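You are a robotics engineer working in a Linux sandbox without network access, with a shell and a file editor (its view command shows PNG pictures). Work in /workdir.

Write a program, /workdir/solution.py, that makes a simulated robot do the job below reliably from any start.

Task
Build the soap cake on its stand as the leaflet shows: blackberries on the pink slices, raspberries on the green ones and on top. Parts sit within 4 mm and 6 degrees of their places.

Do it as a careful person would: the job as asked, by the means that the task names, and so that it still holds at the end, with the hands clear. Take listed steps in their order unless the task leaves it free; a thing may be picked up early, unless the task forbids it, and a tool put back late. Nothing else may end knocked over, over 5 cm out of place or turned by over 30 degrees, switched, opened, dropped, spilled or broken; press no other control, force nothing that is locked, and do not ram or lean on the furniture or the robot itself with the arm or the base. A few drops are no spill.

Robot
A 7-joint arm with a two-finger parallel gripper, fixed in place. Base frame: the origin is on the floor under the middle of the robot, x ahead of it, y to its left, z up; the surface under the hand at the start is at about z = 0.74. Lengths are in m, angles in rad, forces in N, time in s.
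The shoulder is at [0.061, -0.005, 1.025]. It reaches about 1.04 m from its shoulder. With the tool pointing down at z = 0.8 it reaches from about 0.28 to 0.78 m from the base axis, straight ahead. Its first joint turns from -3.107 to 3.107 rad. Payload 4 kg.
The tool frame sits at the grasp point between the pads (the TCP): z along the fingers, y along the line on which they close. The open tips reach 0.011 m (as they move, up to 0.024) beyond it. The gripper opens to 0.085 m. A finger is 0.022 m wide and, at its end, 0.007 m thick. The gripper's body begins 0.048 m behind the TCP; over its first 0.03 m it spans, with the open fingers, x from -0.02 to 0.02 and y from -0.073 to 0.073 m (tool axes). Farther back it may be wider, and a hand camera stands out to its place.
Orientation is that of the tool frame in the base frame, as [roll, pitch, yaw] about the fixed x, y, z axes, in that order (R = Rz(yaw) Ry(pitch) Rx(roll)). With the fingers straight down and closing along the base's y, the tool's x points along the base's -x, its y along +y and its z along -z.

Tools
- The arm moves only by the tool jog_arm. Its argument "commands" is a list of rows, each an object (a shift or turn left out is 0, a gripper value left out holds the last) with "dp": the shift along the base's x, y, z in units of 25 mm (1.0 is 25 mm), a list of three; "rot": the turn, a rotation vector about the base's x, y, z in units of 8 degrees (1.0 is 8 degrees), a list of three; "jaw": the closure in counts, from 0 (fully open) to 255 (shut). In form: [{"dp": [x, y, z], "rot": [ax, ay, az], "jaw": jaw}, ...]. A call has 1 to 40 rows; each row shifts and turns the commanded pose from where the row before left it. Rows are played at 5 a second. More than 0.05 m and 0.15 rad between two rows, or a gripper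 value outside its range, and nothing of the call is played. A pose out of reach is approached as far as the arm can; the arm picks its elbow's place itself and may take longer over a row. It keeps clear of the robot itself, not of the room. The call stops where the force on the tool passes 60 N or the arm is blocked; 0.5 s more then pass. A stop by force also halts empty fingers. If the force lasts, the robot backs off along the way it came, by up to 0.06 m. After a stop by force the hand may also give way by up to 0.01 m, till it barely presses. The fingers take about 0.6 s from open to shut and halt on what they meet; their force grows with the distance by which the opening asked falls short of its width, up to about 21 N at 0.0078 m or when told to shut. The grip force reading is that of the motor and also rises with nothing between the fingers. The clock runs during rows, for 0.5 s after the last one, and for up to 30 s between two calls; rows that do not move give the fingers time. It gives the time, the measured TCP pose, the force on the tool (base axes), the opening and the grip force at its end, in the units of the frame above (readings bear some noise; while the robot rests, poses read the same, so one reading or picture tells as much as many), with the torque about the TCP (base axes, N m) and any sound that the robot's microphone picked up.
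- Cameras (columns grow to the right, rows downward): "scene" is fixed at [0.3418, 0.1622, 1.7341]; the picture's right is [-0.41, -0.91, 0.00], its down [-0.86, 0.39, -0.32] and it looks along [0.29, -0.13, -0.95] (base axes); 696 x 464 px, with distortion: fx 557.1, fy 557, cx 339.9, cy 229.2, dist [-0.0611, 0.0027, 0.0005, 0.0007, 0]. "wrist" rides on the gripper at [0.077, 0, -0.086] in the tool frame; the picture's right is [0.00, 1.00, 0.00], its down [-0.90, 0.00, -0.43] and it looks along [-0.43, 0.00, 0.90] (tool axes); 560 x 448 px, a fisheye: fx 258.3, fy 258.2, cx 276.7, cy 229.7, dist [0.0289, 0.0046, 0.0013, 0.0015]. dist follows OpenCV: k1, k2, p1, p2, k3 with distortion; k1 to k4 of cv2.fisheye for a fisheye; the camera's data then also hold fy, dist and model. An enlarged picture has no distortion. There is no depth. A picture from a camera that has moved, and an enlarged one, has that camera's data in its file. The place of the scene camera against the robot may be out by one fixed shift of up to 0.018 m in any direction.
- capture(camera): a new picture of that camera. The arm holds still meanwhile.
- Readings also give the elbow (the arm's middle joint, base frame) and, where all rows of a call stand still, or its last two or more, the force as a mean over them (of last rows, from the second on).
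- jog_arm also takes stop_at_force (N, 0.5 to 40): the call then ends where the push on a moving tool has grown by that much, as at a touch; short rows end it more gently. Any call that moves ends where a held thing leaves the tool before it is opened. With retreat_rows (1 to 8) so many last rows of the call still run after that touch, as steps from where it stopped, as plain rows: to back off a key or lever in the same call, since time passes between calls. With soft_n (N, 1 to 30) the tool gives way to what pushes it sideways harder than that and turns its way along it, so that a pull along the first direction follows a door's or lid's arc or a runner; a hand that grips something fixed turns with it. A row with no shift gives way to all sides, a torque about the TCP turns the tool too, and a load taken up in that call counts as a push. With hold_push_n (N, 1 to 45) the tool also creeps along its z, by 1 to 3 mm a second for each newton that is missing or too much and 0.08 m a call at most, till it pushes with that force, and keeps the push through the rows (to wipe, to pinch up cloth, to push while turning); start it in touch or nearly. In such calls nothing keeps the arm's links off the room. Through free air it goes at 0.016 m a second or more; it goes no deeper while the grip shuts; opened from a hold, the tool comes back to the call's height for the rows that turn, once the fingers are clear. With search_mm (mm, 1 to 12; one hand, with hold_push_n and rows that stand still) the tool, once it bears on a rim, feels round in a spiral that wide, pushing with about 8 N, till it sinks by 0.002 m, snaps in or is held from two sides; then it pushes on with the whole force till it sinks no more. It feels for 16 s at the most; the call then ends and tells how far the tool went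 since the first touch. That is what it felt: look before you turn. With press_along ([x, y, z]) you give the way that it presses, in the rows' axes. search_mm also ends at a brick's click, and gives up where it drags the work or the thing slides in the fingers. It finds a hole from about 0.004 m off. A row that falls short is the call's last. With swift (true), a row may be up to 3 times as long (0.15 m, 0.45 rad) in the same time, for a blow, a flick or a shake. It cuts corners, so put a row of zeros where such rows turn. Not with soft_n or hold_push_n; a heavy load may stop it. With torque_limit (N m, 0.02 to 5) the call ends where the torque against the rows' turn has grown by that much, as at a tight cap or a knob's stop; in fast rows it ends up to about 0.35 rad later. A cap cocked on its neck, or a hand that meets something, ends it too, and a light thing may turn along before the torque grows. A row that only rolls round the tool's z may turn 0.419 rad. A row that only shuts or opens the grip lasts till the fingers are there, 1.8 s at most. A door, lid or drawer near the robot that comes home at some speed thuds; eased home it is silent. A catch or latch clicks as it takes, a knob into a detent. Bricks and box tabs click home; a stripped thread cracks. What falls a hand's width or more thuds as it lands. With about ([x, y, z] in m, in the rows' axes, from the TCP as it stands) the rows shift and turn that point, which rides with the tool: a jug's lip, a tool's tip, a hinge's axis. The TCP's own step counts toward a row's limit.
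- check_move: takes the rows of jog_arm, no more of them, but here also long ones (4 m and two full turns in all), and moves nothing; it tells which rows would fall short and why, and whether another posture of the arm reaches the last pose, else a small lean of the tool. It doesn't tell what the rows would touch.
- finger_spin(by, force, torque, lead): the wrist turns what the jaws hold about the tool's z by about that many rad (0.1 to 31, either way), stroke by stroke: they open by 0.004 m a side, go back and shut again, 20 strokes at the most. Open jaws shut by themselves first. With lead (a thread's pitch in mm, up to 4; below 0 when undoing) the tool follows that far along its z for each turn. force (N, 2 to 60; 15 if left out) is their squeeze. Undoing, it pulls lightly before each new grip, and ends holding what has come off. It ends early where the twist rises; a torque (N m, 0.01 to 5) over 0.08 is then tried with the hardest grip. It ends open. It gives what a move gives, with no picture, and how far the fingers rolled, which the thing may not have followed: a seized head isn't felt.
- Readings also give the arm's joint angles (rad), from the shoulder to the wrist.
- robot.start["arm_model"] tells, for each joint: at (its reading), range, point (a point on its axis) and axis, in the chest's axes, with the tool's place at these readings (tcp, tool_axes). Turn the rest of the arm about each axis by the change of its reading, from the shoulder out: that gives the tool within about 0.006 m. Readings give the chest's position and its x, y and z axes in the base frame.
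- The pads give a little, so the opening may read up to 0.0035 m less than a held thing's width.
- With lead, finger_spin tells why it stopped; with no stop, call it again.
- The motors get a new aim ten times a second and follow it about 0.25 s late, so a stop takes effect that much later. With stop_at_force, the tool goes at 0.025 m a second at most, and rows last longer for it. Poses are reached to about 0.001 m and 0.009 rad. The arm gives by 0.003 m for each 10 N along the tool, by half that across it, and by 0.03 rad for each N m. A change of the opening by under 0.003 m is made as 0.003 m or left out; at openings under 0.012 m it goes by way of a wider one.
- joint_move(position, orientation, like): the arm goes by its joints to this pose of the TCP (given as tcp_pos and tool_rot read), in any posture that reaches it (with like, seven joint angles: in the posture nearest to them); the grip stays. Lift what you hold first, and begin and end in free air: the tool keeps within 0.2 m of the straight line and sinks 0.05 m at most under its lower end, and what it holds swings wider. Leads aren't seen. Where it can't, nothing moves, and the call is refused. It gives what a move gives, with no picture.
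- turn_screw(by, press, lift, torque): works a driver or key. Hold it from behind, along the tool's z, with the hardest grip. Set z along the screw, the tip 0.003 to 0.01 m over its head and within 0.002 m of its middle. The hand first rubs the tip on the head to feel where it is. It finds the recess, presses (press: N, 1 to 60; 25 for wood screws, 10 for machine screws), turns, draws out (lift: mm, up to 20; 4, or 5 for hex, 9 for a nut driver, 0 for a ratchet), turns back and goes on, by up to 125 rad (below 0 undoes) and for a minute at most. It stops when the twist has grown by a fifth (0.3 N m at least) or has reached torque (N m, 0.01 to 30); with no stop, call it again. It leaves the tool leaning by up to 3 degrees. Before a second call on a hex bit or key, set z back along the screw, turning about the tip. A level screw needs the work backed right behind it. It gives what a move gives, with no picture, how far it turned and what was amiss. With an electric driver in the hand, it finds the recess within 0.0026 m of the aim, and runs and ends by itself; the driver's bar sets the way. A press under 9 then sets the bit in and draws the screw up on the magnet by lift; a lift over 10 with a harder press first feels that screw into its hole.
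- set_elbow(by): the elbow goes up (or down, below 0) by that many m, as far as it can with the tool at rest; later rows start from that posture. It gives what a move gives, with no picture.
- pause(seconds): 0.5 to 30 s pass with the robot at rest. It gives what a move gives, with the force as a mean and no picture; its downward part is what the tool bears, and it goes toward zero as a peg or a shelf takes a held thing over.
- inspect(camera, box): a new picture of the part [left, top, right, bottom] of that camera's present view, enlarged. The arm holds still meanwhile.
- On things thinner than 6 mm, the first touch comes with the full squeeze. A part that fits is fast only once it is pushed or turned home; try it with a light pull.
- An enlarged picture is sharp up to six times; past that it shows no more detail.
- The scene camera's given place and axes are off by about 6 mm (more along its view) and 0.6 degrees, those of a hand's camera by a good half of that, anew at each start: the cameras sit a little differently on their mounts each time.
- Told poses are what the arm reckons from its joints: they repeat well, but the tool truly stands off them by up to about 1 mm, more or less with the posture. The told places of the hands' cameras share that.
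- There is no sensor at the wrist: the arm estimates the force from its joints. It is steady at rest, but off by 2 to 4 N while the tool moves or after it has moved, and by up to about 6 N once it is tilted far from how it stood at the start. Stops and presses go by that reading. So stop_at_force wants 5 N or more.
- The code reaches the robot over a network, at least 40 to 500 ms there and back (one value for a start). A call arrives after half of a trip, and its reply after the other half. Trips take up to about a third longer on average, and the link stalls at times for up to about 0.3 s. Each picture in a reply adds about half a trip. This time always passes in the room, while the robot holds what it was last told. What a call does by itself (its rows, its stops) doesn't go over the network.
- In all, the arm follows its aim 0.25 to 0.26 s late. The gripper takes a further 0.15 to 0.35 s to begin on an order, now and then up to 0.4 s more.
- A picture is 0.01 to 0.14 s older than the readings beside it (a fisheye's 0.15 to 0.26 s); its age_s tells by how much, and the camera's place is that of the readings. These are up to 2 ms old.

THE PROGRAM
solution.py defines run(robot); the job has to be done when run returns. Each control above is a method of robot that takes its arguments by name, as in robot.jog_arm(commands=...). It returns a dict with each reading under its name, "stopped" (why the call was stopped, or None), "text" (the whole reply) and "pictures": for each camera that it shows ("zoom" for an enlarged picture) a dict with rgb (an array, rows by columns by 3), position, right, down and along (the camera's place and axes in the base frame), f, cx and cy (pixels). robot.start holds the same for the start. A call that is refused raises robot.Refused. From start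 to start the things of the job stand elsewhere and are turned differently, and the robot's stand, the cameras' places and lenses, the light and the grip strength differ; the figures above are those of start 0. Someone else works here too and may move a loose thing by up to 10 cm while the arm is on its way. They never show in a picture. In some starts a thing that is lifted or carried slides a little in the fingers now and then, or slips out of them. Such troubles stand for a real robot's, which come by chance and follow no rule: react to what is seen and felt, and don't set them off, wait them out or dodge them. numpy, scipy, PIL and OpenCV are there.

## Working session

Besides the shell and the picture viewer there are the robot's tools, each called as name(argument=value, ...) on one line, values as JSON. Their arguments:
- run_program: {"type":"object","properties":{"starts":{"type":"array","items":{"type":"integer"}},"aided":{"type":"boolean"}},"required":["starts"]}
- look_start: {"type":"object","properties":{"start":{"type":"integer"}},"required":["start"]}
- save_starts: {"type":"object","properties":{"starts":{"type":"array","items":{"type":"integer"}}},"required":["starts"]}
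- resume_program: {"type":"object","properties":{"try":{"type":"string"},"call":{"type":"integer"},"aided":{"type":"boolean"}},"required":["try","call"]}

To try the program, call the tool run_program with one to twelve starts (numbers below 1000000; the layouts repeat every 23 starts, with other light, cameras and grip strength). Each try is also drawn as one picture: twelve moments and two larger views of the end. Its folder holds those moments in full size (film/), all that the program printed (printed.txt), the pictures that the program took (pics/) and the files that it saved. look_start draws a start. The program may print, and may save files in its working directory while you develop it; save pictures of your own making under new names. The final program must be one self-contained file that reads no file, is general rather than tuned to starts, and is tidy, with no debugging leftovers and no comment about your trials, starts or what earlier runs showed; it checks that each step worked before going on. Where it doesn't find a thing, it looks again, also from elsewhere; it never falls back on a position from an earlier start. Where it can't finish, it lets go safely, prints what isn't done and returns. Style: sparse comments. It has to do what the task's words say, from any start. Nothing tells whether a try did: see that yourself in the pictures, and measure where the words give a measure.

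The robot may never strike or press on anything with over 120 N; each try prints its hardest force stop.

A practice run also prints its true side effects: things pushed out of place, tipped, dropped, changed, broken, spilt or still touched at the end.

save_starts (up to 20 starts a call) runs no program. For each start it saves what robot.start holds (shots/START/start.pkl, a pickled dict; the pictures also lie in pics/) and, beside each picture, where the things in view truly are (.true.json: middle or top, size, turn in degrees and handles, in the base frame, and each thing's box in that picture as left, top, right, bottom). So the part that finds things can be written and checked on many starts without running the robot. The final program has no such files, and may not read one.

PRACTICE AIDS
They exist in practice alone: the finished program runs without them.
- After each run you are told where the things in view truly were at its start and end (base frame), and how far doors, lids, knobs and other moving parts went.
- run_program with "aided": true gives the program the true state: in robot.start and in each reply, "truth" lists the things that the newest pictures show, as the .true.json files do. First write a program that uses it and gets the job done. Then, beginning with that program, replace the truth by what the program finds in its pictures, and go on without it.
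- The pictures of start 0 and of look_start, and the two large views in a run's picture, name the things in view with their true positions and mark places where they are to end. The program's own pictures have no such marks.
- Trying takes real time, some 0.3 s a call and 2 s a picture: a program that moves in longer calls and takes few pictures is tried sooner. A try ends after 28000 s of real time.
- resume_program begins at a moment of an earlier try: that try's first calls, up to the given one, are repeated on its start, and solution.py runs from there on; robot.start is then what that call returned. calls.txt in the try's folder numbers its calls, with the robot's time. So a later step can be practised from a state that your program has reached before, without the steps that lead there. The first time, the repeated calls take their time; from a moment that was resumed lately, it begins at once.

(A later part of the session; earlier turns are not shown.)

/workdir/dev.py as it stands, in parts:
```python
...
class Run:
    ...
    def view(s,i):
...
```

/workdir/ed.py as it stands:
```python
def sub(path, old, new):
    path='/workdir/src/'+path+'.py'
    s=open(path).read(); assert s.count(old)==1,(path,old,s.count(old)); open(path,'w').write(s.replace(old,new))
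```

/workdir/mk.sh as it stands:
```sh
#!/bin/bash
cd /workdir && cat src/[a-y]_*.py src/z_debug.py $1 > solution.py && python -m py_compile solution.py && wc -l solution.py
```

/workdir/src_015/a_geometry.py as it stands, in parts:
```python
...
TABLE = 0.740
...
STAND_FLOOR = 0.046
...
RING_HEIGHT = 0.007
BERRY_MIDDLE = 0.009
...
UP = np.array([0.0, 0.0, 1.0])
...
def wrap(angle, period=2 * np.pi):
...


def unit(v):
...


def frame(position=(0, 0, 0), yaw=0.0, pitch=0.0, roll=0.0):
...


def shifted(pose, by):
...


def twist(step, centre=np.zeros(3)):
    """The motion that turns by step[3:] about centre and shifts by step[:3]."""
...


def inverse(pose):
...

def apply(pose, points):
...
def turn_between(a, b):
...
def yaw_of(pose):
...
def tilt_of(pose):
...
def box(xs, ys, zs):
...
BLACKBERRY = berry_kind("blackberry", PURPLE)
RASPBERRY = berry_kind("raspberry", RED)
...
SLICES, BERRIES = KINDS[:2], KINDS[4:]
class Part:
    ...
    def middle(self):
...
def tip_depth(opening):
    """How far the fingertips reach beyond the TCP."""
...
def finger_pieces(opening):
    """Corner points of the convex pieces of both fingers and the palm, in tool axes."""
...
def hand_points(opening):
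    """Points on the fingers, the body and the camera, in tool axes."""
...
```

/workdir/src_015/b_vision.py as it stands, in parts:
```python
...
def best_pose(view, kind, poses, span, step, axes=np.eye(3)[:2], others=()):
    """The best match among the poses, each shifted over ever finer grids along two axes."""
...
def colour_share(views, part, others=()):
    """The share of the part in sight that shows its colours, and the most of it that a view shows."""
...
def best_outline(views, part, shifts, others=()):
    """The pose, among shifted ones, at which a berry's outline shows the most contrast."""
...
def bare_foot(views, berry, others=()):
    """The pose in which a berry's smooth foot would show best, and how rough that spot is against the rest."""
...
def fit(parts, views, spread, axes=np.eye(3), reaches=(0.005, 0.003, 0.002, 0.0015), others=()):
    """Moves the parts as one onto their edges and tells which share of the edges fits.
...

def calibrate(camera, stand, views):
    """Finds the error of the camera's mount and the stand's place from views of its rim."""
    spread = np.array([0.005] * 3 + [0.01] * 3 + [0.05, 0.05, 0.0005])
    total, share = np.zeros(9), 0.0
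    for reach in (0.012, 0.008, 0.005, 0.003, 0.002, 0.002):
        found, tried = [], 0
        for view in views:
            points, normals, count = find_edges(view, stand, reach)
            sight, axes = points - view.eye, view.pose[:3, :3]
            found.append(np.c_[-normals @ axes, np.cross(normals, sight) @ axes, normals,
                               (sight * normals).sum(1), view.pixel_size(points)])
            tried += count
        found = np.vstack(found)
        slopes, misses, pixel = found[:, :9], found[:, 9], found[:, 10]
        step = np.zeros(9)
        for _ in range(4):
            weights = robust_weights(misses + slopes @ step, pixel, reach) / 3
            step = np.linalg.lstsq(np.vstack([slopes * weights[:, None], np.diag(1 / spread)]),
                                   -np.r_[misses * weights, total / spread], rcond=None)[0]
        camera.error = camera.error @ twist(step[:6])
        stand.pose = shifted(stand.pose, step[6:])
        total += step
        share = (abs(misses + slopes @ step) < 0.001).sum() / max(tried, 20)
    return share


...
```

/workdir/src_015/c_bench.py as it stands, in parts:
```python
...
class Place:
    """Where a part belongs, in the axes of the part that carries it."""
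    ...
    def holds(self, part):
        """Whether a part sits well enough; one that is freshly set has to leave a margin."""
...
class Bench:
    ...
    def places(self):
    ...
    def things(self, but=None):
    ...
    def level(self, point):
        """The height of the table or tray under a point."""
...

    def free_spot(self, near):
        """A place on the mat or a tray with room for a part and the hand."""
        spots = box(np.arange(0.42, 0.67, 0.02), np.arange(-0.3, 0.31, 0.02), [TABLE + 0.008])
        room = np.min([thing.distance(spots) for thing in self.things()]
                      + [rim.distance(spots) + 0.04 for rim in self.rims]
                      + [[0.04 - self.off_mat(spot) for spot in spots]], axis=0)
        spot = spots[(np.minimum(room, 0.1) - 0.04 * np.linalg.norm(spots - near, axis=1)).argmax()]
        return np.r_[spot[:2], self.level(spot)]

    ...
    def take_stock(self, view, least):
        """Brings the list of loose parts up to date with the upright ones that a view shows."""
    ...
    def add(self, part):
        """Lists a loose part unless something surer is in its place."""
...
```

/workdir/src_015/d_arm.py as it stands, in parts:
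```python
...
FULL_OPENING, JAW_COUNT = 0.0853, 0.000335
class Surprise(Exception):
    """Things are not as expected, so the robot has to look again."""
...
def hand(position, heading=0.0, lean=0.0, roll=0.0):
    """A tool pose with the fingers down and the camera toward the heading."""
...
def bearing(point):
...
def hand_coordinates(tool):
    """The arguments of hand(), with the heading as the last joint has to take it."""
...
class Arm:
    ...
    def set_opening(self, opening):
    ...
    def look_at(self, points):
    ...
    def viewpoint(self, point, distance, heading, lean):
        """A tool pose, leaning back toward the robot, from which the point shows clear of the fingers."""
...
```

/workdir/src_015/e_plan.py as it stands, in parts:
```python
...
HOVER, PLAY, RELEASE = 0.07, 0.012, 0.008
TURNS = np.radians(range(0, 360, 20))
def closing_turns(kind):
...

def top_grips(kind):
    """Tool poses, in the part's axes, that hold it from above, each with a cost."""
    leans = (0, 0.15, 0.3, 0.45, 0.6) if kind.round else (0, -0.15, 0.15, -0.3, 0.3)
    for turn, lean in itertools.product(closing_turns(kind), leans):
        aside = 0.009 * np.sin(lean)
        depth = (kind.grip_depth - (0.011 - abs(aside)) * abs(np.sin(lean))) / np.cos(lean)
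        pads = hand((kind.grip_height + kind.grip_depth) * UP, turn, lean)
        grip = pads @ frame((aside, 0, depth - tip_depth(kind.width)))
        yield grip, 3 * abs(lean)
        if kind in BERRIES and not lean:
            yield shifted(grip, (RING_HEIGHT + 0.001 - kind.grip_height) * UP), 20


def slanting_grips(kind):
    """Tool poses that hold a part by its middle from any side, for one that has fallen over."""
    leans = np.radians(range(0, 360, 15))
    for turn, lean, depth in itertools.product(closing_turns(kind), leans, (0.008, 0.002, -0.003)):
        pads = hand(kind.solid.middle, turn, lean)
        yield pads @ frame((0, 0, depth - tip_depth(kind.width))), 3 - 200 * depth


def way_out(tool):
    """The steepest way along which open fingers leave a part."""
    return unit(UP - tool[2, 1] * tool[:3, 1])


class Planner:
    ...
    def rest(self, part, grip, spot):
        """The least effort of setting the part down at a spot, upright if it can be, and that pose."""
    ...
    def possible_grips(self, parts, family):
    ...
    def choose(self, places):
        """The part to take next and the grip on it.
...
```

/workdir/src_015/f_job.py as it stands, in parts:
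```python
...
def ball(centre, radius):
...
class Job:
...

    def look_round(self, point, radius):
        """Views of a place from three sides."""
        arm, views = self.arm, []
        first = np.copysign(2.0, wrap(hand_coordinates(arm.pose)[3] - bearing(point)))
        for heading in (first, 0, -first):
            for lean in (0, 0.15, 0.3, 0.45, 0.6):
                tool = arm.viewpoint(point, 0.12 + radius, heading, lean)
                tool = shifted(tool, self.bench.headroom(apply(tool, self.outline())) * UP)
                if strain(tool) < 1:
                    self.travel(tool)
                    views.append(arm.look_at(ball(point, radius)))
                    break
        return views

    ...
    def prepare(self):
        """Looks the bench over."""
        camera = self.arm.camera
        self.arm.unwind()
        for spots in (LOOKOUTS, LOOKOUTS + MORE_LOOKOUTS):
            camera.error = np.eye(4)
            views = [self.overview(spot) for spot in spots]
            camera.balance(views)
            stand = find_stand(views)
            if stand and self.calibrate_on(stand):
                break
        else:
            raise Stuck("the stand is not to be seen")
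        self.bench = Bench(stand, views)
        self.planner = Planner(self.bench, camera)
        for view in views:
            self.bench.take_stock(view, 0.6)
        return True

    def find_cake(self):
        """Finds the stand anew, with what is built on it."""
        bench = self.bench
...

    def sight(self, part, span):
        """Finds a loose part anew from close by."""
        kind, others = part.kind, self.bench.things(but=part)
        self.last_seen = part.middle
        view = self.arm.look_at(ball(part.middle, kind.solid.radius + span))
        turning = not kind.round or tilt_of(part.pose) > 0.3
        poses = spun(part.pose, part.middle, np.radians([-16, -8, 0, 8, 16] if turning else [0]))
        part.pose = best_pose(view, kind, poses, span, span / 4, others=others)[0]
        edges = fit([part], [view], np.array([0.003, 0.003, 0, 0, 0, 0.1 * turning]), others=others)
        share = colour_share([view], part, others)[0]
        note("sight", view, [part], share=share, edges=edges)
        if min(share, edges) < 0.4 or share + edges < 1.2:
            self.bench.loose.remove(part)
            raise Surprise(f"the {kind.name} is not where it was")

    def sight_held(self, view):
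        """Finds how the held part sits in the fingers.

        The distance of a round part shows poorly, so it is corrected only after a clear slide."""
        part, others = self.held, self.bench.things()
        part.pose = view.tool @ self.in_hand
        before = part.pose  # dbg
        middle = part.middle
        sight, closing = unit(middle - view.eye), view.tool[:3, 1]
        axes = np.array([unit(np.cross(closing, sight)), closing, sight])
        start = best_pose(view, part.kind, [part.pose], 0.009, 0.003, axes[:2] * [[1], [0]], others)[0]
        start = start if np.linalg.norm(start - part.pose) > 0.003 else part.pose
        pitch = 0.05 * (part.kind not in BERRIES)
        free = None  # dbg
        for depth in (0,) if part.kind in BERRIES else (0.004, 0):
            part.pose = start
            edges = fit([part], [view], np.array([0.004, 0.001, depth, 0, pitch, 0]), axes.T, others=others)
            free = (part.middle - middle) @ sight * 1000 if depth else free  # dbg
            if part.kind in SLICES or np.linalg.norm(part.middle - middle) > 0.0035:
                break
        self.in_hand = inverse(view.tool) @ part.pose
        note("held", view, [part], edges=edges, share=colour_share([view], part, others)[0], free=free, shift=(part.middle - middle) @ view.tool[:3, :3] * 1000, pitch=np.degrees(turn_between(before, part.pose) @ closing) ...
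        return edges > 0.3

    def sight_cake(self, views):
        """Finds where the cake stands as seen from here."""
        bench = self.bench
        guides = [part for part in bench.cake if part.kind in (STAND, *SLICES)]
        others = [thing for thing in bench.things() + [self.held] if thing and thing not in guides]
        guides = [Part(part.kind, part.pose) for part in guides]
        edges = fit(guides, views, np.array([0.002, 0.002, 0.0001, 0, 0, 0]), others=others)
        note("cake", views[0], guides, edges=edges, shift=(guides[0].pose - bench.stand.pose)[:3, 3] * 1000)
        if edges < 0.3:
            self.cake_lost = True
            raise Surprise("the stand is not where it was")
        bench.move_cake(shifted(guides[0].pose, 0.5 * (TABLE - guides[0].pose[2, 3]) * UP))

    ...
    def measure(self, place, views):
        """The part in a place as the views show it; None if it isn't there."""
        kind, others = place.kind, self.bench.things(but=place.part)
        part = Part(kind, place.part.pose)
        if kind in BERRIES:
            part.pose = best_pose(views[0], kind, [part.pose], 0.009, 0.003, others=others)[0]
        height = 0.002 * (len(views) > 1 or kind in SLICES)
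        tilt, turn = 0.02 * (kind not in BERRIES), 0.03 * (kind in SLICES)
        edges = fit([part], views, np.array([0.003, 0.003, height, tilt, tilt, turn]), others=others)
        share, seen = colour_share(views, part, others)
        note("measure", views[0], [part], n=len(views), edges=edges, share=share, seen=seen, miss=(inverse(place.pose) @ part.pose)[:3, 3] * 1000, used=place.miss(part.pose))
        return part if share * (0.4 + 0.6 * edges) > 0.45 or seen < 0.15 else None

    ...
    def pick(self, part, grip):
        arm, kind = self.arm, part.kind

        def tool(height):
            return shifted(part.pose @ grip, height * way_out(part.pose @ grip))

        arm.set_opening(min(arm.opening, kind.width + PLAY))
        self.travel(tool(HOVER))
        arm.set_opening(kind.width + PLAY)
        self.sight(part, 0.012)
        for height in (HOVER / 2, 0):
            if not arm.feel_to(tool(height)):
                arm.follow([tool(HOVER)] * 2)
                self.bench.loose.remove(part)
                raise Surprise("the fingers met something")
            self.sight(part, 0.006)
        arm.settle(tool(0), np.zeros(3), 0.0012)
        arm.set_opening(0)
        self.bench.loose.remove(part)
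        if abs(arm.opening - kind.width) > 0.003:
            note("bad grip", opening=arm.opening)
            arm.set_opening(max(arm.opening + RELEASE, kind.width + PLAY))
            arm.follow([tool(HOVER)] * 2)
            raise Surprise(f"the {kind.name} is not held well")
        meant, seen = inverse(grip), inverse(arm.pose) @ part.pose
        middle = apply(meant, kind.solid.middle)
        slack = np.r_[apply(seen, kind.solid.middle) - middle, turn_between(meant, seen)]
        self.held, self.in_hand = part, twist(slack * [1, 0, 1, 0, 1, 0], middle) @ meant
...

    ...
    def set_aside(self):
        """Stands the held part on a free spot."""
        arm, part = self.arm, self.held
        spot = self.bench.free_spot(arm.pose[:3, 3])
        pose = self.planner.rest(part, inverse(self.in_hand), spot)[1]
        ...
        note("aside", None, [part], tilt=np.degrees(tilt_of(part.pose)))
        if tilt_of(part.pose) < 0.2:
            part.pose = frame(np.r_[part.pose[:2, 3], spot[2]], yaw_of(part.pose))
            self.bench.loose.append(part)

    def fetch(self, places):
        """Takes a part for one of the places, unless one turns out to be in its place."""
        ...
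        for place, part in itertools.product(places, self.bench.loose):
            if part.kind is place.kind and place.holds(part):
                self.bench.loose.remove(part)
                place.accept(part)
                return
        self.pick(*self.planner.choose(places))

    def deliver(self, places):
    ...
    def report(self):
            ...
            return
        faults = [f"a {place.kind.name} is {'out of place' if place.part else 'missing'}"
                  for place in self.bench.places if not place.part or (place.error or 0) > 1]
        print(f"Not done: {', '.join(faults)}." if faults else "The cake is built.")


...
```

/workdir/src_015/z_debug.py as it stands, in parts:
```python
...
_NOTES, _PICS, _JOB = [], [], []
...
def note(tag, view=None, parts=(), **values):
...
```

```bash
cd /workdir && cat > e1.py <<'EOF'
from ed import sub
# geometry
sub('a_geometry', 'width=0.0, grip_height=0.0, grip_depth=0.007, seat=0.0):', 'width=0.0, grip_height=0.0, seat=0.0):')
sub('a_geometry', '''        self.name, self.colour, self.width, self.seat = name, colour, width, seat
        self.grip_height, self.grip_depth = grip_height, grip_depth
''', '''        self.name, self.colour = name, colour
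        self.width, self.grip_height, self.seat = width, grip_height, seat
''')
sub('a_geometry', '0.052, 0.025, 0.011, 0.0012)', '0.052, 0.025, 0.0012)')
sub('a_geometry', '''        self.match = 1.0

''', '''        self.match = 1.0
        self.doubtful = kind in BERRIES   # a berry on its side looks much like one that stands

''')
sub('a_geometry', '''    """Points on the fingers, the body and the camera, in tool axes."""
''', '''    """Points on the fingers, the body, the wrist and the camera, in tool axes."""
''')
sub('a_geometry', '''    corners = np.array(finger_pieces(opening) + [body, camera])
''', '''    wrist = box((-0.04, 0.04), (-0.04, 0.04), (-0.2, -0.31))
    corners = np.array(finger_pieces(opening) + [body, wrist, camera])
''')
# vision
sub('b_vision', '''    """The pose in which a berry's smooth foot would show best, and how rough that spot is against the rest."""
''', '''    """The pose of a berry whose smooth foot shows, else None, and whether all its sides were in sight."""
''')
sub('b_vision', '''    total, weight = P[3], P[3]
''', '''    total, weight = np.zeros((2, len(poses)))
''')
sub('b_vision', '''        rough = abs(cv2.GaussianBlur(view.light, (0, 0), P[0] * blur) - cv2.GaussianBlur(view.light, (0, 0), P[1] * blur))
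''', '''        fine, coarse = (cv2.GaussianBlur(view.light, (0, 0), k * blur) for k in (0.25, 0.8))
        rough = abs(fine - coarse)
''')
sub('b_vision', '@ toward - P[2], 0)', '@ toward - 0.3, 0)')
sub('b_vision', '''    roughness = total / weight
    return poses[np.argmin(roughness)], np.min(roughness)


P = [0.25, 0.8, 0.3, 0.1]
''', '''    roughness = (total + 0.1) / (weight + 0.1)
    note("foot", views[0], [Part(berry.kind, poses[roughness.argmin()])], rough=roughness.min(), weight=weight.min(), n=len(views), yaw=np.degrees(yaw_of(poses[roughness.argmin()] @ frame(pitch=-np.pi / 2))))
    return poses[roughness.argmin()] if roughness.min() < 0.45 else None, weight.min() > 0.25
''')
sub('b_vision', '''    poses = np.array([frame(centre, yaw, tilt) @ frame(-BERRY_MIDDLE * UP) for yaw, tilt in itertools.product(
        np.radians(range(0, 360, 6)), np.radians(range(70, 181, 6)))])
''', '''    poses = np.array([frame(centre, yaw, np.radians(104)) @ frame(-BERRY_MIDDLE * UP)
                      for yaw in np.radians(range(0, 360, 4))])
''')
# bench
sub('c_bench', '''            self.loose = [other for other in self.loose if other not in rivals] + [part]
''', '''            part.doubtful &= all(rival.doubtful for rival in rivals)
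            self.loose = [other for other in self.loose if other not in rivals] + [part]
''')
# arm
sub('d_arm', '''    def viewpoint(self, point, distance, heading, lean):
        """A tool pose, leaning back toward the robot, from which the point shows clear of the fingers."""
        tool = hand((0, 0, 0), bearing(point) + heading)
        tool = shifted(tool, point - apply(tool @ self.camera.mount, distance * unit(np.array([0, -0.1, 1]))))
''', '''    def viewpoint(self, point, distance, heading, lean, slant=-0.1):
        """A tool pose, leaning back toward the robot, that shows the point slant below the picture's middle."""
        tool = hand((0, 0, 0), bearing(point) + heading)
        tool = shifted(tool, point - apply(tool @ self.camera.mount, distance * unit(np.array([0, slant, 1]))))
''')
EOF
python e1.py && python - <<'EOF'
from ed import sub
s=open('/workdir/src/e_plan.py').read()
a=s.index('def top_grips'); b=s.index('def way_out')
s=s[:a]+'''def top_grips(kind):
    """Tool poses, in the part's axes, that hold it from above, each with a cost.

    The more the hand leans, the nearer the pads' lowest corner comes to the part's axis."""
    berry = kind in BERRIES
    leans = np.arange(0, 1.1, 0.15) if kind.round else (0, -0.15, 0.15, -0.3, 0.3)
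    for turn, lean in itertools.product(closing_turns(kind), leans):
        side = np.copysign(0.011, lean)
        corner = -side * np.exp(-abs(lean) / (0.2 if berry else 0.45)), 0, kind.grip_height
        grip = frame(yaw=turn) @ hand(corner, 0, lean) @ frame((side, 0, -tip_depth(kind.width)))
        yield grip, (8 if berry else 3) * abs(lean)
        if berry and not lean:
            yield shifted(grip, (RING_HEIGHT + 0.001 - kind.grip_height) * UP), 20


def slanting_grips(kind):
    """Tool poses that hold a part from any side, for one that has fallen over."""
    widest = 0.003 * UP if kind in BERRIES else kind.solid.middle
    for turn, lean in itertools.product(closing_turns(kind), np.radians(range(-165, 166, 15))):
        for aside, depth, cost in ((0, 0.008, 0), (0, 0.003, 1), (0.004, 0.003, 2), (0.004, 0, 5)):
            yield hand(widest, turn, lean) @ frame((aside, 0, depth - tip_depth(kind.width))), cost


'''+s[b:]
open('/workdir/src/e_plan.py','w').write(s)
EOF
sed -n 30,115p src/e_plan.py
```

```text
        for aside, depth, cost in ((0, 0.008, 0), (0, 0.003, 1), (0.004, 0.003, 2), (0.004, 0, 5)):
            yield hand(widest, turn, lean) @ frame((aside, 0, depth - tip_depth(kind.width))), cost


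def way_out(tool):
    """The steepest way along which open fingers leave a part."""
    return unit(UP - tool[2, 1] * tool[:3, 1])


class Planner:
    def __init__(self, bench, camera):
        self.bench, self.camera = bench, camera

    def effort(self, part, pose, grip, play):
        """How awkward it is to hold the part so at this pose; infinite where it can't be done."""
        tool = pose @ grip
        if tool[2, 2] > -0.3:
            return np.inf
        reach = max(strain(tool), strain(shifted(tool, HOVER * way_out(tool))))
        if reach > 1:
            return np.inf
        points = apply(tool, np.vstack([hand_points(part.kind.width + more) for more in (0, play)]))
        gap = self.bench.clearance(points, but=part)
        if gap < 0.0004 or points[:, 2].min() < self.bench.level(pose[:3, 3]) + 0.001:
            return np.inf
        eye = (tool @ self.camera.mount)[:3, 3]
        hidden = screened(eye, apply(pose, part.kind.body.corners), self.bench.things(but=part)).mean()
        return reach ** 2 + reach ** 8 + 0.004 / gap + 2 * hidden

    def seat(self, part, grip, places):
        """The least effort of setting the part in one of the places, that place and the pose in it."""
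        best = np.inf, None, None
        if grip[2, 2] > -0.75:
            return best
        above = 0.0
        if part.kind in BERRIES:
            above = max(RING_HEIGHT + 0.0012 - apply(grip, hand_points(part.kind.width))[:, 2].min(), 0)
        for place, turn in itertools.product(places, TURNS if part.kind.round else [0]):
            pose = frame(above * UP, turn)
            effort = self.effort(part, place.pose @ pose, grip, RELEASE)
            if effort < best[0]:
                best = effort, place, pose
        return best

    def rest(self, part, grip, spot):
        """The least effort of setting the part down at a spot, upright if it can be, and that pose."""
        best = np.inf, None
        for tilt, yaw in itertools.product((0, np.pi / 2, -np.pi / 2), TURNS):
            if tilt and best[0] < 20:
                break
            pose = frame(spot, yaw) @ twist(np.r_[0, 0, 0, tilt * grip[:3, 1]])
            pose = shifted(pose, (spot[2] - apply(pose, part.kind.solid.corners)[:, 2].min()) * UP)
            effort = self.effort(part, pose, grip, RELEASE) + 20 * abs(tilt)
            if not part.kind.round:
                effort += 2 * abs(np.sin(yaw - bearing(spot)))
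            if effort < best[0]:
                best = effort, pose
        return best

    def possible_grips(self, parts, family):
        options = [(self.effort(part, part.pose, grip, PLAY) + cost, part, grip)
                   for part in parts for grip, cost in family(part.kind)]
        return sorted((option for option in options if option[0] < np.inf), key=lambda option: option[0])

    def choose(self, places):
        """The part to take next and the grip on it.

        Where none can go straight to its place, one is to be set down better, or else one in its way."""
        parts = self.bench.parts_for(places[0])
        options = self.possible_grips(parts, top_grips)
        totals = [effort + self.seat(part, grip, places)[0] for effort, part, grip in options[:10]]
        if min(totals, default=np.inf) == np.inf:
            fallen = [part for part in parts if tilt_of(part.pose) > 0.3]
            options = options[:10] + self.possible_grips(fallen, slanting_grips)[:60]
            options = options or self.possible_grips(self.bench.neighbours(parts), top_grips)[:10]
            totals = [effort + self.rest(part, grip, self.bench.free_spot(part.middle))[0]
                      for effort, part, grip in options]
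        if min(totals, default=np.inf) == np.inf:
            raise Stuck(f"no {places[0].kind.name} can be taken")
        return options[np.argmin(totals)][1:]
```

```bash
cd /workdir && python - <<'EOF'
from ed import sub
s=open('/workdir/src/e_plan.py').read()
a=s.index('    def rest('); b=s.index('    def possible_grips')
s=s[:a]+'''    def rest(self, part, grip, spot):
        """The least effort of setting the part down at a spot, and that pose.

        It is to end upright if it can, or else to lie so that the next grip can right it."""
        kind, closing = part.kind, grip[:3, 1]
        slant = 0.5 if kind in BERRIES else 0.25
        righting = [hand(kind.solid.middle, np.arctan2(closing[0], -closing[1]) + turn, -0.7) @ frame(-0.03 * UP)
                    for turn in (0, np.pi)]
        best = np.inf, None
        for tilt, yaw in itertools.product((0, slant / 2, -slant / 2, slant, -slant, np.pi / 2, -np.pi / 2), TURNS):
            if best[0] < 15 * abs(tilt):
                break
            pose = frame(spot, yaw) @ twist(np.r_[0, 0, 0, tilt * closing])
            foot = apply(pose, kind.body.corners)[:, 2].min()
            drop = max(foot + 0.0012 - apply(pose @ grip, hand_points(kind.width + RELEASE))[:, 2].min(), 0)
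            pose = shifted(pose, (spot[2] - foot + drop) * UP)
            effort = self.effort(part, pose, grip, RELEASE) + 15 * abs(tilt) + (drop / 0.0015) ** 2
            if abs(tilt) > slant:
                effort += min(10, *(self.effort(part, pose, other, PLAY) for other in righting))
            elif not kind.round:
                effort += 2 * abs(np.sin(yaw - bearing(spot)))
            if effort < best[0]:
                best = effort, pose
        return best

'''+s[b:]
open('/workdir/src/e_plan.py','w').write(s)
sub('e_plan','return reach ** 2 + reach ** 8 + 0.004 / gap + 2 * hidden','return reach ** 2 + reach ** 8 + 0.004 / gap + 2 * hidden + 12 * abs(tool[2, 1])')
sub('e_plan','''        if grip[2, 2] > -0.75:
''','''        if grip[2, 2] > -0.75 or part.doubtful:
''')
sub('e_plan','slanting_grips)[:60]','slanting_grips)[:100]')
sub('e_plan','''            totals = [effort + self.rest(part, grip, self.bench.free_spot(part.middle))[0]
                      for effort, part, grip in options]
''','''            spot = self.bench.free_spot()
            totals = [effort + self.rest(part, grip, spot)[0] for effort, part, grip in options]
''')
sub('c_bench','''    def free_spot(self, near):
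        """A place on the mat or a tray with room for a part and the hand."""
        spots = box(np.arange(0.42, 0.67, 0.02), np.arange(-0.3, 0.31, 0.02), [TABLE + 0.008])
        room = np.min([thing.distance(spots) for thing in self.things()]
''','''    def free_spot(self, but=None):
        """A place on the mat or a tray, in easy reach, with room for a part and the hand."""
        spots = box(np.arange(0.40, 0.69, 0.02), np.arange(-0.36, 0.37, 0.02), [TABLE + 0.008])
        room = np.min([thing.distance(spots) for thing in self.things(but)]
''')
sub('c_bench','''        spot = spots[(np.minimum(room, 0.1) - 0.04 * np.linalg.norm(spots - near, axis=1)).argmax()]
''','''        awkward = 5 * (np.linalg.norm(spots[:, :2], axis=1) - 0.55) ** 2
        spot = spots[(np.minimum(room, 0.1) - awkward).argmax()]
''')
sub('e_plan','''            spot = self.bench.free_spot()
            totals = [effort + self.rest(part, grip, spot)[0] for effort, part, grip in options]
''','''            spots = {part: self.bench.free_spot(but=part) for part in {option[1] for option in options}}
            totals = [effort + self.rest(part, grip, spots[part])[0] for effort, part, grip in options]
''')
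sub('f_job','spot = self.bench.free_spot(arm.pose[:3, 3])','spot = self.bench.free_spot()')

sub('f_job','''    def look_round(self, point, radius):
        """Views of a place from three sides."""
        arm, views = self.arm, []
        first = np.copysign(2.0, wrap(hand_coordinates(arm.pose)[3] - bearing(point)))
        for heading in (first, 0, -first):
            for lean in (0, 0.15, 0.3, 0.45, 0.6):
                tool = arm.viewpoint(point, 0.12 + radius, heading, lean)
''','''    def look_round(self, point, radius, aslant=False):
        """Views of a place from three sides, or aslant from five."""
        arm, views = self.arm, []
        headings, distance, slant = ((2.5, 1.25, 0, -1.25, -2.5), 0.22, 0.37) if aslant else (
            (2, 0, -2), 0.12 + radius, -0.1)
        side = np.copysign(1, wrap(hand_coordinates(arm.pose)[3] - bearing(point)))
        for heading in headings:
            for lean in (0, 0.15, 0.3, 0.45, 0.6):
                tool = arm.viewpoint(point, distance, side * heading, lean, slant)
''')
sub('f_job','''            self.bench.take_stock(view, 0.6)
        return True
''','''            self.bench.take_stock(view, 0.6)
        for part in self.bench.loose:
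            part.doubtful = False
        return True
''')
sub('f_job','''    def sight(self, part, span):
''','''    def examine(self, berry):
        """Looks whether a berry stands or lies; true if that is settled."""
        others = self.bench.things(but=berry)
        self.last_seen = berry.middle
        self.arm.set_opening(FULL_OPENING)
        views = self.look_round(berry.middle, 0.03, aslant=True)
        if not views:
            return False
        fit_berry(berry, views, 0.012, others)
        if colour_share(views, berry, others)[0] < 0.5:
            self.bench.loose.remove(berry)
            raise Surprise(f"the {berry.kind.name} is not where it was")
        lying, all_round = bare_foot(views, berry, others)
        if lying is not None:
            berry.pose = lying
            return True
        berry.doubtful = not all_round
        return all_round

    def sight(self, part, span):
''')
sub('f_job','''        turning = not kind.round or tilt_of(part.pose) > 0.3
''','''        turning = not kind.round or (tilt_of(part.pose) > 0.3 and kind not in BERRIES)
''')
s=open('/workdir/src/f_job.py').read()
a=s.index('    def sight_held('); b=s.index('    def sight_cake')
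s=s[:a]+'''    def sight_held(self, view):
        """Finds how the held part sits in the fingers; false if it can't go on the cake like that.

        The distance of a round part shows poorly, so it is corrected only after a clear slide."""
        part, others = self.held, self.bench.things()
        part.pose = view.tool @ self.in_hand
        before = part.pose  # dbg
        middle = part.middle
        sight, closing = unit(middle - view.eye), view.tool[:3, 1]
        if part.kind in BERRIES:
            shifts = np.outer(np.arange(-0.009, 0.0091, 0.0005), unit(np.cross(closing, UP)))
            pose = best_outline([view], part, shifts, others)
            slid = np.linalg.norm(pose - part.pose) > 0.0027
            note("held", view, [Part(part.kind, pose)], slid=slid, shift=(pose - part.pose)[:3, 3] @ view.tool[:3, :3] * 1000)
            self.in_hand = inverse(view.tool) @ pose if slid else self.in_hand
            return not slid
        axes = np.array([unit(np.cross(closing, sight)), closing, sight])
        start = best_pose(view, part.kind, [part.pose], 0.009, 0.003, axes[:2] * [[1], [0]], others)[0]
        start = start if np.linalg.norm(start - part.pose) > 0.003 else part.pose
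        free = None  # dbg
        for depth in (0.004, 0):
            part.pose = start
            edges = fit([part], [view], np.array([0.004, 0.001, depth, 0, 0.05, 0]), axes.T, others=others)
            free = (part.middle - middle) @ sight * 1000 if depth else free  # dbg
            if part.kind in SLICES or np.linalg.norm(part.middle - middle) > 0.0035:
                break
        self.in_hand = inverse(view.tool) @ part.pose
        note("held", view, [part], edges=edges, share=colour_share([view], part, others)[0], free=free, shift=(part.middle - middle) @ view.tool[:3, :3] * 1000, pitch=np.degrees(turn_between(before, part.pose) @ closing))
        return edges > 0.3

'''+s[b:]
open('/workdir/src/f_job.py','w').write(s)
sub('f_job','''        if kind in BERRIES:
            part.pose = best_pose(views[0], kind, [part.pose], 0.009, 0.003, others=others)[0]
        height = 0.002 * (len(views) > 1 or kind in SLICES)
        tilt, turn = 0.02 * (kind not in BERRIES), 0.03 * (kind in SLICES)
        edges = fit([part], views, np.array([0.003, 0.003, height, tilt, tilt, turn]), others=others)
''','''        if kind in BERRIES:
            edges = fit_berry(part, views, 0.007, others)
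        else:
            height, turn = 0.002 * (len(views) > 1 or kind in SLICES), 0.03 * (kind in SLICES)
            edges = fit([part], views, np.array([0.003, 0.003, height, 0.02, 0.02, turn]), others=others)
''')
sub('b_vision','''def calibrate(camera''','''def fit_berry(berry, views, span, others):
    """Moves a berry by up to span onto its outline and tells which share of that fits."""
    steps = np.arange(-span, span + 0.0005, 0.001)
    berry.pose = best_outline(views, berry, box(steps, steps, [0]), others)
    spread = np.array([0.002, 0.002, 0.002 * (len(views) > 1), 0, 0, 0])
    return fit([berry], views, spread, reaches=(0.002, 0.0015), others=others)


def calibrate(camera''')
sub('f_job','''        if abs(arm.opening - kind.width) > 0.003:
''','''        if abs(arm.opening - kind.width) > (0.005 if part.doubtful else 0.003):
''')
sub('f_job','''        if tilt_of(part.pose) < 0.2:
            part.pose = frame(np.r_[part.pose[:2, 3], spot[2]], yaw_of(part.pose))
            self.bench.loose.append(part)
''','''        if tilt_of(part.pose) < 0.7 or part.kind in BERRIES:
            upright = frame(np.r_[part.middle[:2], spot[2]], yaw_of(part.pose))
            self.bench.loose.append(Part(part.kind, upright @ frame(-part.kind.solid.middle * [1, 1, 0])))
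''')
sub('f_job','''            if part.kind is place.kind and place.holds(part):
''','''            if part.kind is place.kind and place.holds(part) and not part.doubtful:
''')
sub('f_job','''        self.pick(*self.planner.choose(places))
''','''        part, grip = self.planner.choose(places)
        if not (part.doubtful and tilt_of(part.pose) < 0.3 and self.examine(part)):
            self.pick(part, grip)
''')
sub('f_job','''        faults = [f"a {place.kind.name} is {'out of place' if place.part else 'missing'}"
                  for place in self.bench.places if not place.part or (place.error or 0) > 1]
''','''        faults = []
        for place in self.bench.places:
            if not place.part:
                faults.append(f"a {place.kind.name} is missing")
            elif place.error is None:
                faults.append(f"a {place.kind.name} is not checked")
            elif place.error > 1:
                faults.append(f"a {place.kind.name} is out of place")
''')
EOF
./mk.sh
```

```text
1786 solution.py
```

```bash
cd /workdir && python - <<'EOF'
from ed import sub
sub('c_bench','''    def near(self, points''','''    def lay_down(self, part):
        """Puts a part that is seen at about the table's height exactly on it."""
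        gap = apply(part.pose, part.kind.body.corners)[:, 2].min() - self.level(part.middle)
        if gap < 0.005:
            part.pose = shifted(part.pose, -gap * UP)

    def near(self, points''')
sub('f_job','''        lying, all_round = bare_foot(views, berry, others)
        if lying is not None:
            berry.pose = lying
            return True
        berry.doubtful = not all_round
        return all_round
''','''        lying, all_round = bare_foot(views, berry, others)
        if lying is None:
            berry.doubtful = not all_round
        else:
            berry.pose = lying
        self.bench.lay_down(berry)
        return all_round or lying is not None
''')
sub('f_job','''        if part.match > least:
            bench.add(part)
''','''        if part.match > least:
            bench.lay_down(part)
            bench.add(part)
''')
EOF
cat > x2.py <<'EOF'

def truth_of(job, part):
    view = job.arm.look_at(ball(part.middle, 0.05))
    t = min(_PICS[-1]["truth"], key=lambda t: np.linalg.norm(np.array(t["centre"]) - part.middle))
    note("truth", c=np.array(t["centre"]) * 1000, tilt=t["tilt"], yaw=t["yaw"], name=t["name"])
    return t


def topple(job, part, yaw, spot=None):
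    arm, bench = job.arm, job.bench
    options = [o for o in job.planner.possible_grips([part], top_grips) if 0.55 < np.arccos(-o[2][2, 2]) < 0.65]
    job.pick(*options[0][1:])
    spot = bench.free_spot()
    grip = inverse(job.in_hand)
    best = np.inf, None
    for y in TURNS:
        pose = frame(spot, y) @ twist(np.r_[0, 0, 0, SIGN * 1.3 * grip[:3, 1]])
        pose = shifted(pose, (spot[2] + 0.004 - apply(pose, part.kind.body.corners)[:, 2].min()) * UP)
        e = job.planner.effort(part, pose, grip, RELEASE) + 3 * abs(wrap(np.arctan2(pose[1, 2], pose[0, 2]) - yaw))
        if e < best[0]:
            best = e, pose
    job.planner.rest, keep = (lambda *a: best), job.planner.rest
    job.set_aside()
    job.planner.rest = keep
    return spot


SIGN = -1


def _run(robot):
    job = Job(robot)
    job.prepare()
    arm, bench = job.arm, job.bench
    rng = np.random.default_rng(int(robot.start["tcp_pos"][0] * 1e4))
    for kind in (BLACKBERRY, RASPBERRY, BLACKBERRY, RASPBERRY):
        try:
            part = min((p for p in bench.loose if p.kind is kind), key=lambda p: np.linalg.norm(p.middle[:2] - [0.65, 0]))
            spot = topple(job, part, rng.uniform(0, 6.3))
            part = bench.loose[-1]
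            t = truth_of(job, part)
            place = Place(kind, bench.places[0].base, frame((0.056, 0, STAND_FLOOR)))
            for _ in range(8):
                bench.parts_for = lambda place: [part]
                if job.held:
                    job.set_aside()
                    part = bench.loose[-1]
                    truth_of(job, part)
                elif not part.doubtful:
                    break
                else:
                    job.fetch([place])
            note("done", None, [part], doubtful=part.doubtful)
            bench.loose.remove(part)
            bench.leaflet.append(part)
        except (Surprise, Stuck) as e:
            note("surprise", why=str(e))
            if job.held:
                job.set_aside()
EOF
./mk.sh x2.py
```

```text
1853 solution.py
```

```bash
cd /workdir && sed -i 's/SIGN \* 1.3/SIGN * 1.15/' x2.py && ./mk.sh x2.py
```

```text
1853 solution.py
```

run_program(starts=[0,5], aided=true)

```text
start 0: the program ran to its end; ended at 162 s after 76 calls; force stops 0; side effects: none; picture: runs/016_start0/film.png
truly, at the start (base frame, m): cake stand middle [0.55, 0.033, 0.766], turned -98.0 degrees; pink cake slice middle [0.532, 0.317, 0.771], turned 90.0 degrees; soap blackberry middle [0.722, 0.343, 0.754], turned -90.0 degrees; green cake slice middle [0.629, 0.317, 0.771], turned 90.0 degrees; big soap raspberry middle [0.722, 0.243, 0.754], turned -90.0 degrees; pink cake slice middle [0.532, -0.29, 0.771], turned -84.0 degrees; soap blackberry middle [0.722, 0.293, 0.754], turned -90.0 degrees; green cake slice middle [0.618, -0.183, 0.771], turned 96.0 degrees; big soap raspberry middle [0.722, 0.193, 0.754], turned -90.0 degrees; pink cake slice middle [0.629, -0.28, 0.771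], turned -84.0 degrees; soap blackberry middle [0.708, -0.147, 0.754], turned -84.0 degrees; green cake slice middle [0.522, -0.193, 0.771], turned 96.0 degrees; big soap raspberry middle [0.719, -0.246, 0.754], turned -84.0 degrees; pink cake slice middle [0.629, 0.219, 0.771], turned -90.0 degrees; soap blackberry middle [0.713, -0.197, 0.754], turned -84.0 degrees; green cake slice middle [0.532, 0.219, 0.771], turned -90.0 degrees
truly, at the end (base frame, m): cake stand middle [0.55, 0.033, 0.766], turned -98.0 degrees; pink cake slice middle [0.532, 0.317, 0.771], turned 90.0 degrees; soap blackberry middle [0.722, 0.343, 0.754], turned -90.0 degrees; green cake slice middle [0.629, 0.317, 0.771], turned 90.0 degrees; big soap raspberry middle [0.722, 0.243, 0.754], turned -90.0 degrees; pink cake slice middle [0.532, -0.29, 0.771], turned -84.0 degrees; soap blackberry middle [0.722, 0.293, 0.754], turned -90.0 degrees; green cake slice middle [0.618, -0.183, 0.771], turned 96.0 degrees; big soap raspberry middle [0.722, 0.193, 0.754], turned -90.0 degrees; pink cake slice middle [0.629, -0.28, 0.771], turned -84.0 degrees; soap blackberry middle [0.392, 0.326, 0.749], turned 26.0 degrees; green cake slice middle [0.522, -0.193, 0.771], turned 96.0 degrees; big soap raspberry middle [0.719, -0.246, 0.754], turned -84.0 degrees; pink cake slice middle [0.629, 0.219, 0.771], turned -90.0 degrees; soap blackberry middle [0.713, -0.197, 0.754], turned -84.0 degrees; green cake slice middle [0.532, 0.219, 0.771], turned -90.0 degrees
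CRASH

start 5: the program ran to its end; ended at 273 s after 127 calls; force stops 0; side effects: none; picture: runs/016_start5/film.png
truly, at the start (base frame, m): cake stand middle [0.573, 0.144, 0.766], turned -88.0 degrees; pink cake slice middle [0.465, 0.417, 0.771], turned 89.0 degrees; soap blackberry middle [0.655, 0.441, 0.754], turned -91.0 degrees; green cake slice middle [0.562, 0.416, 0.771], turned 89.0 degrees; big soap raspberry middle [0.653, 0.341, 0.754], turned -91.0 degrees; pink cake slice middle [0.522, -0.179, 0.771], turned -92.0 degrees; soap blackberry middle [0.654, 0.391, 0.754], turned -91.0 degrees; green cake slice middle [0.623, -0.085, 0.771], turned 88.0 degrees; big soap raspberry middle [0.653, 0.291, 0.754], turned -91.0 degrees; pink cake slice middle [0.619, -0.183, 0.771], turned -92.0 degrees; soap blackberry middle [0.717, -0.063, 0.754], turned -92.0 degrees; green cake slice middle [0.526, -0.081, 0.771], turned 88.0 degrees; big soap raspberry middle [0.713, -0.163, 0.754], turned -92.0 degrees; pink cake slice middle [0.56, 0.319, 0.771], turned -91.0 degrees; soap blackberry middle [0.715, -0.113, 0.754], turned -92.0 degrees; green cake slice middle [0.463, 0.32, 0.771], turned -91.0 degrees
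truly, at the end (base frame, m): cake stand middle [0.573, 0.144, 0.766], turned -88.0 degrees; pink cake slice middle [0.465, 0.417, 0.771], turned 89.0 degrees; soap blackberry middle [0.655, 0.441, 0.754], turned -91.0 degrees; green cake slice middle [0.562, 0.416, 0.771], turned 89.0 degrees; big soap raspberry middle [0.653, 0.341, 0.754], turned -91.0 degrees; pink cake slice middle [0.522, -0.178, 0.771], turned -92.0 degrees; soap blackberry middle [0.654, 0.391, 0.754], turned -91.0 degrees; green cake slice middle [0.623, -0.085, 0.771], turned 88.0 degrees; big soap raspberry middle [0.653, 0.291, 0.754], turned -91.0 degrees; pink cake slice middle [0.619, -0.183, 0.771], turned -92.0 degrees; soap blackberry middle [0.436, -0.359, 0.749], turned -113.0 degrees; green cake slice middle [0.526, -0.081, 0.771], turned 88.0 degrees; big soap raspberry middle [0.485, -0.305, 0.749], turned -7.0 degrees; pink cake slice middle [0.56, 0.319, 0.771], turned -91.0 degrees; soap blackberry middle [0.652, -0.146, 0.754], turned -93.0 degrees; green cake slice middle [0.463, 0.32, 0.771], turned -91.0 degrees
```

```bash
cd /workdir && for s in 0 5; do cut -c1-170 runs/016_start$s/log.txt | grep -v " sight "; done
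```

```text
c24 calibrated v5 stand [549.8, 33.5, 766.1] edges=1.00 yaw=-8.00
c34 gripped    opening=0.0209 slack=[-0.3 0.3 0.2] lean=0.60
c41 held v13 blackberry [392.8, 326.9, 826.1] slid=False shift=[0.0 0.0 0.0]
c45 aside  blackberry [393.1, 326.2, 754.2] tilt=66.00
c46 truth    c=[387.0 328.0 749.0] tilt=104 yaw=21.00 name=soap blackberry
c61 foot v15 blackberry [386.7, 327.2, 749.1] rough=0.35 weight=0.66 n=5 yaw=144.00
c74 bad grip    opening=0
c76 surprise    why=the blackberry is not held well
Traceback (most recent call last):
  File "solution.py", line 1788, in run
    _run(_Spy(robot))
    ~~~~^^^^^^^^^^^^^
  File "solution.py", line 1833, in _run
    spot = topple(job, part, rng.uniform(0, 6.3))
  File "solution.py", line 1806, in topple
    job.pick(*options[0][1:])
              ~~~~~~~^^^
IndexError: list index out of range
calls 76 pics 23 cpu 16 sim 161.6
c25 calibrated v5 stand [573.4, 144.5, 766.3] edges=1.00 yaw=2.00
c35 gripped    opening=0.0195 slack=[-0.8 -0.0 0.5] lean=0.60
c40 held v13 blackberry [432.8, -359.1, 826.9] slid=False shift=[2.1 0.0 -1.3]
c44 aside  blackberry [429.8, -360.7, 754.4] tilt=65.83
c45 truth    c=[436.0 -359.0 749.0] tilt=104 yaw=-113.00 name=soap blackberry
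c49   STOP jog_arm stopped in row 8: the arm was blocked (upper arm on something outside); the commanded pose is now the measured one [0.4305, -0.2788, 0.8284] [-1.0, -0.
c49 surprise    why=the arm was stopped in row 8: the arm was blocked (upper arm on something outside); the commanded pose is now the measured one
c59 gripped    opening=0.0195 slack=[-0.8 -0.2 1.1] lean=0.60
c62   STOP jog_arm stopped in row 12: the arm was blocked (upper arm on something outside); the commanded pose is now the measured one [0.4953, -0.3069, 0.8498] [-2.5, 0.
c62 surprise    why=the arm was stopped in row 12: the arm was blocked (upper arm on something outside); the commanded pose is now the measured one
c64 held v18 raspberry [511.0, -303.1, 834.2] slid=False shift=[2.1 -0.0 -1.3]
c65   STOP jog_arm stopped in row 3: the arm was blocked (upper arm on something outside); the commanded pose is now the measured one [0.5017, -0.3075, 0.8445] [-2.2, -3.
c67 aside  raspberry [516.3, -302.3, 831.9] tilt=65.91
c75 surprise    why=the blackberry is not where it was
c85 gripped    opening=0.0195 slack=[-0.7 0.1 1.2] lean=0.60
c88 held v24 raspberry [447.8, -286.4, 825.9] slid=False shift=[0.0 0.0 0.0]
c92 aside  raspberry [447.4, -286.6, 753.7] tilt=65.89
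c93 truth    c=[485.0 -305.0 749.0] tilt=104 yaw=-7.00 name=big soap raspberry
c106 foot v26 raspberry [452.2, -289.1, 749.0] rough=0.38 weight=0.70 n=5 yaw=-40.00
c116 gripped    opening=0.0192 slack=[0.4 -0.1 -0.1] lean=1.57
c119 held v34 raspberry [510.9, -305.1, 826.5] slid=False shift=[0.2 0.0 0.5]
c120   STOP jog_arm stopped in row 5: the force on the tool changed by as much as was asked; the commanded pose now lies on the row's line, as far along as the tool got [
c122 aside  raspberry [510.7, -303.6, 816.4] tilt=66.38
c123 truth    c=[485.0 -305.0 749.0] tilt=104 yaw=-7.00 name=big soap raspberry
c127   STOP jog_arm stopped in row 11: the arm was blocked (upper arm on something outside); the commanded pose is now the measured one [0.4411, -0.3063, 0.8444] [-1.1, 0
c127 surprise    why=the arm was stopped in row 11: the arm was blocked (upper arm on something outside); the commanded pose is now the measured one
calls 127 pics 36 cpu 13 sim 273.3
```

View /workdir/runs/016_start5/film.png

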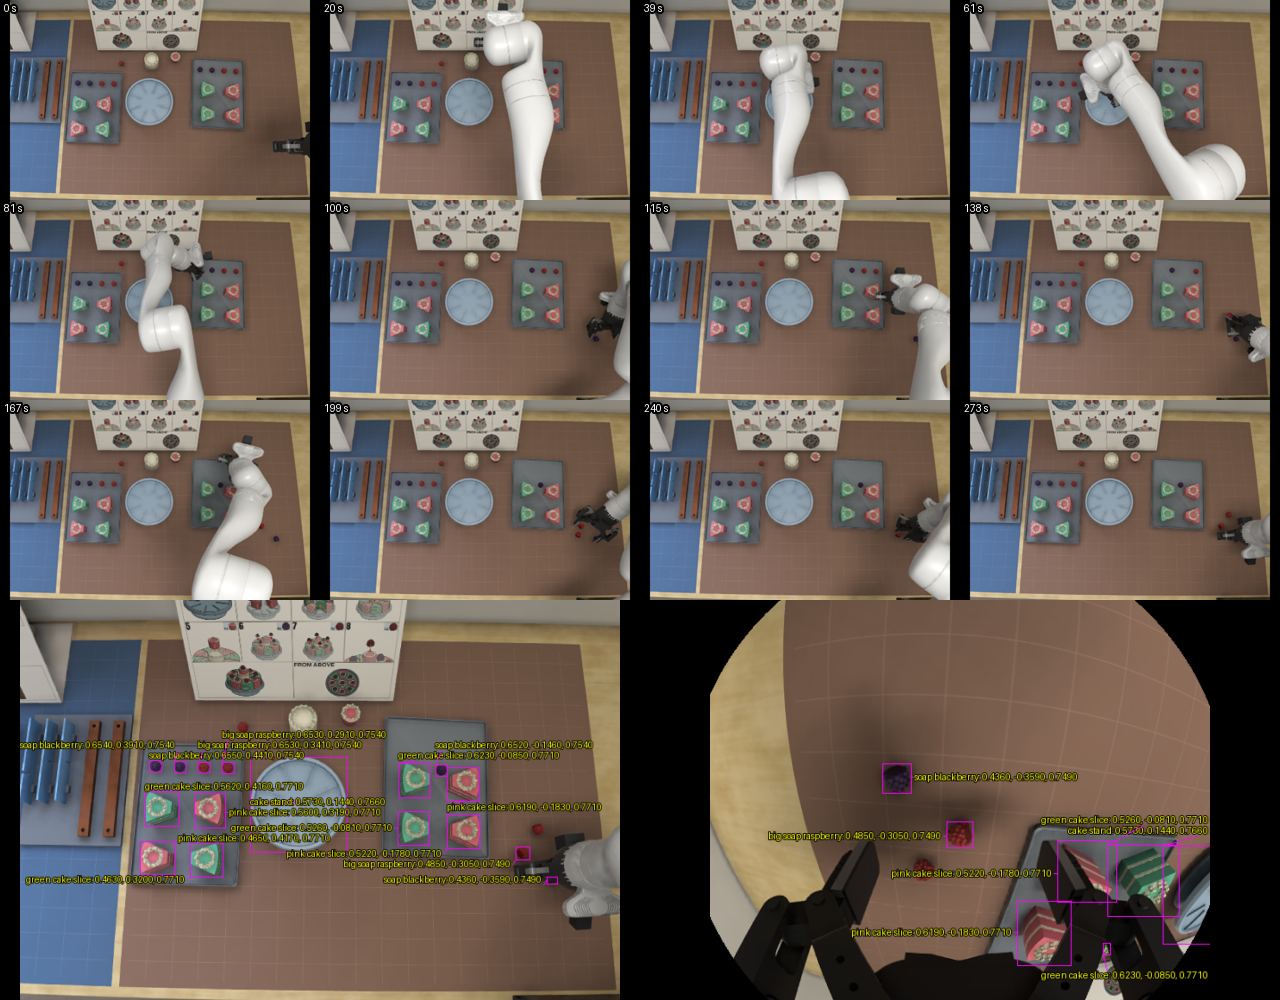

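```bash
cd /workdir && cat calls.py; python calls.py 016_start5 36 52 | cut -c1-220
```

```text
from dev import *
R=Run(sys.argv[1]); a,b=int(sys.argv[2]),int(sys.argv[3])
for n in R.notes:
    if not a<=n['call']<=b: continue
    if n['tag']=='call':
        r=n['reply']; T=frame(r['tcp_pos'],*r['tool_rot'][::-1]); kw=n['kw']; rows=kw.get('commands',[])
        print(n['call'],n['name'][:5],len(rows),{k:v for k,v in kw.items() if k!='commands'},rows[0] if rows and 'jaw' in rows[0] else '',T[:3,3]*1000,np.degrees(hand_coordinates(T)[3:]),'w',round(r['grip_width']*1000,1),r['force'],(r['stopped'] or '')[:50])
    else: print('   ',n['tag'],n['view'],n['parts'] and (n['parts'][0][1][:3,3]*1000),{k:(np.round(v,2).tolist() if not isinstance(v,(str,bool)) and v is not None else v) for k,v in n['values'].items()})
36 set_e 0 {'by': 0.2}  [716.6 -58.9 773.4] [-81.1  34.5   0. ] w 19.5 [-2.9, -0.2, 1.8] 
37 jog_a 13 {}  [ 573.8 -217.3  843.8] [-38.3  -0.5   0. ] w 19.5 [0.1, 0.8, 0.5] 
38 set_e 0 {'by': 0.2}  [ 573.6 -217.2  842.6] [-38.3  -0.5  -0.1] w 19.5 [-2.1, 0.4, 0.0] 
39 jog_a 12 {}  [ 445.5 -359.2  839. ] [ -0.2 -31.5   0.3] w 19.5 [2.6, 0.0, -0.4] Traceback (most recent call last):
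    return bound(*args, **kwds)
numpy._core._exceptions._UFuncOutputCastingError: Cannot cast ufunc 'multiply' output from dtype('float64') to dtype('bool') with casting rule 'same_kind'

During handling of the above exception, another exception occurred:

Traceback (most recent call last):
  File "/workdir/calls.py", line 8, in <module>
    else: print('   ',n['tag'],n['view'],n['parts'] and (n['parts'][0][1][:3,3]*1000),{k:(np.round(v,2).tolist() if not isinstance(v,(str,bool)) and v is not None else v) for k,v in n['values'].items()})
                                                                                          ~~~~~~~~^^^^^
numpy._core._exceptions._UFuncOutputCastingError: Cannot cast ufunc 'multiply' output from dtype('float64') to dtype('bool') with casting rule 'same_kind'
```

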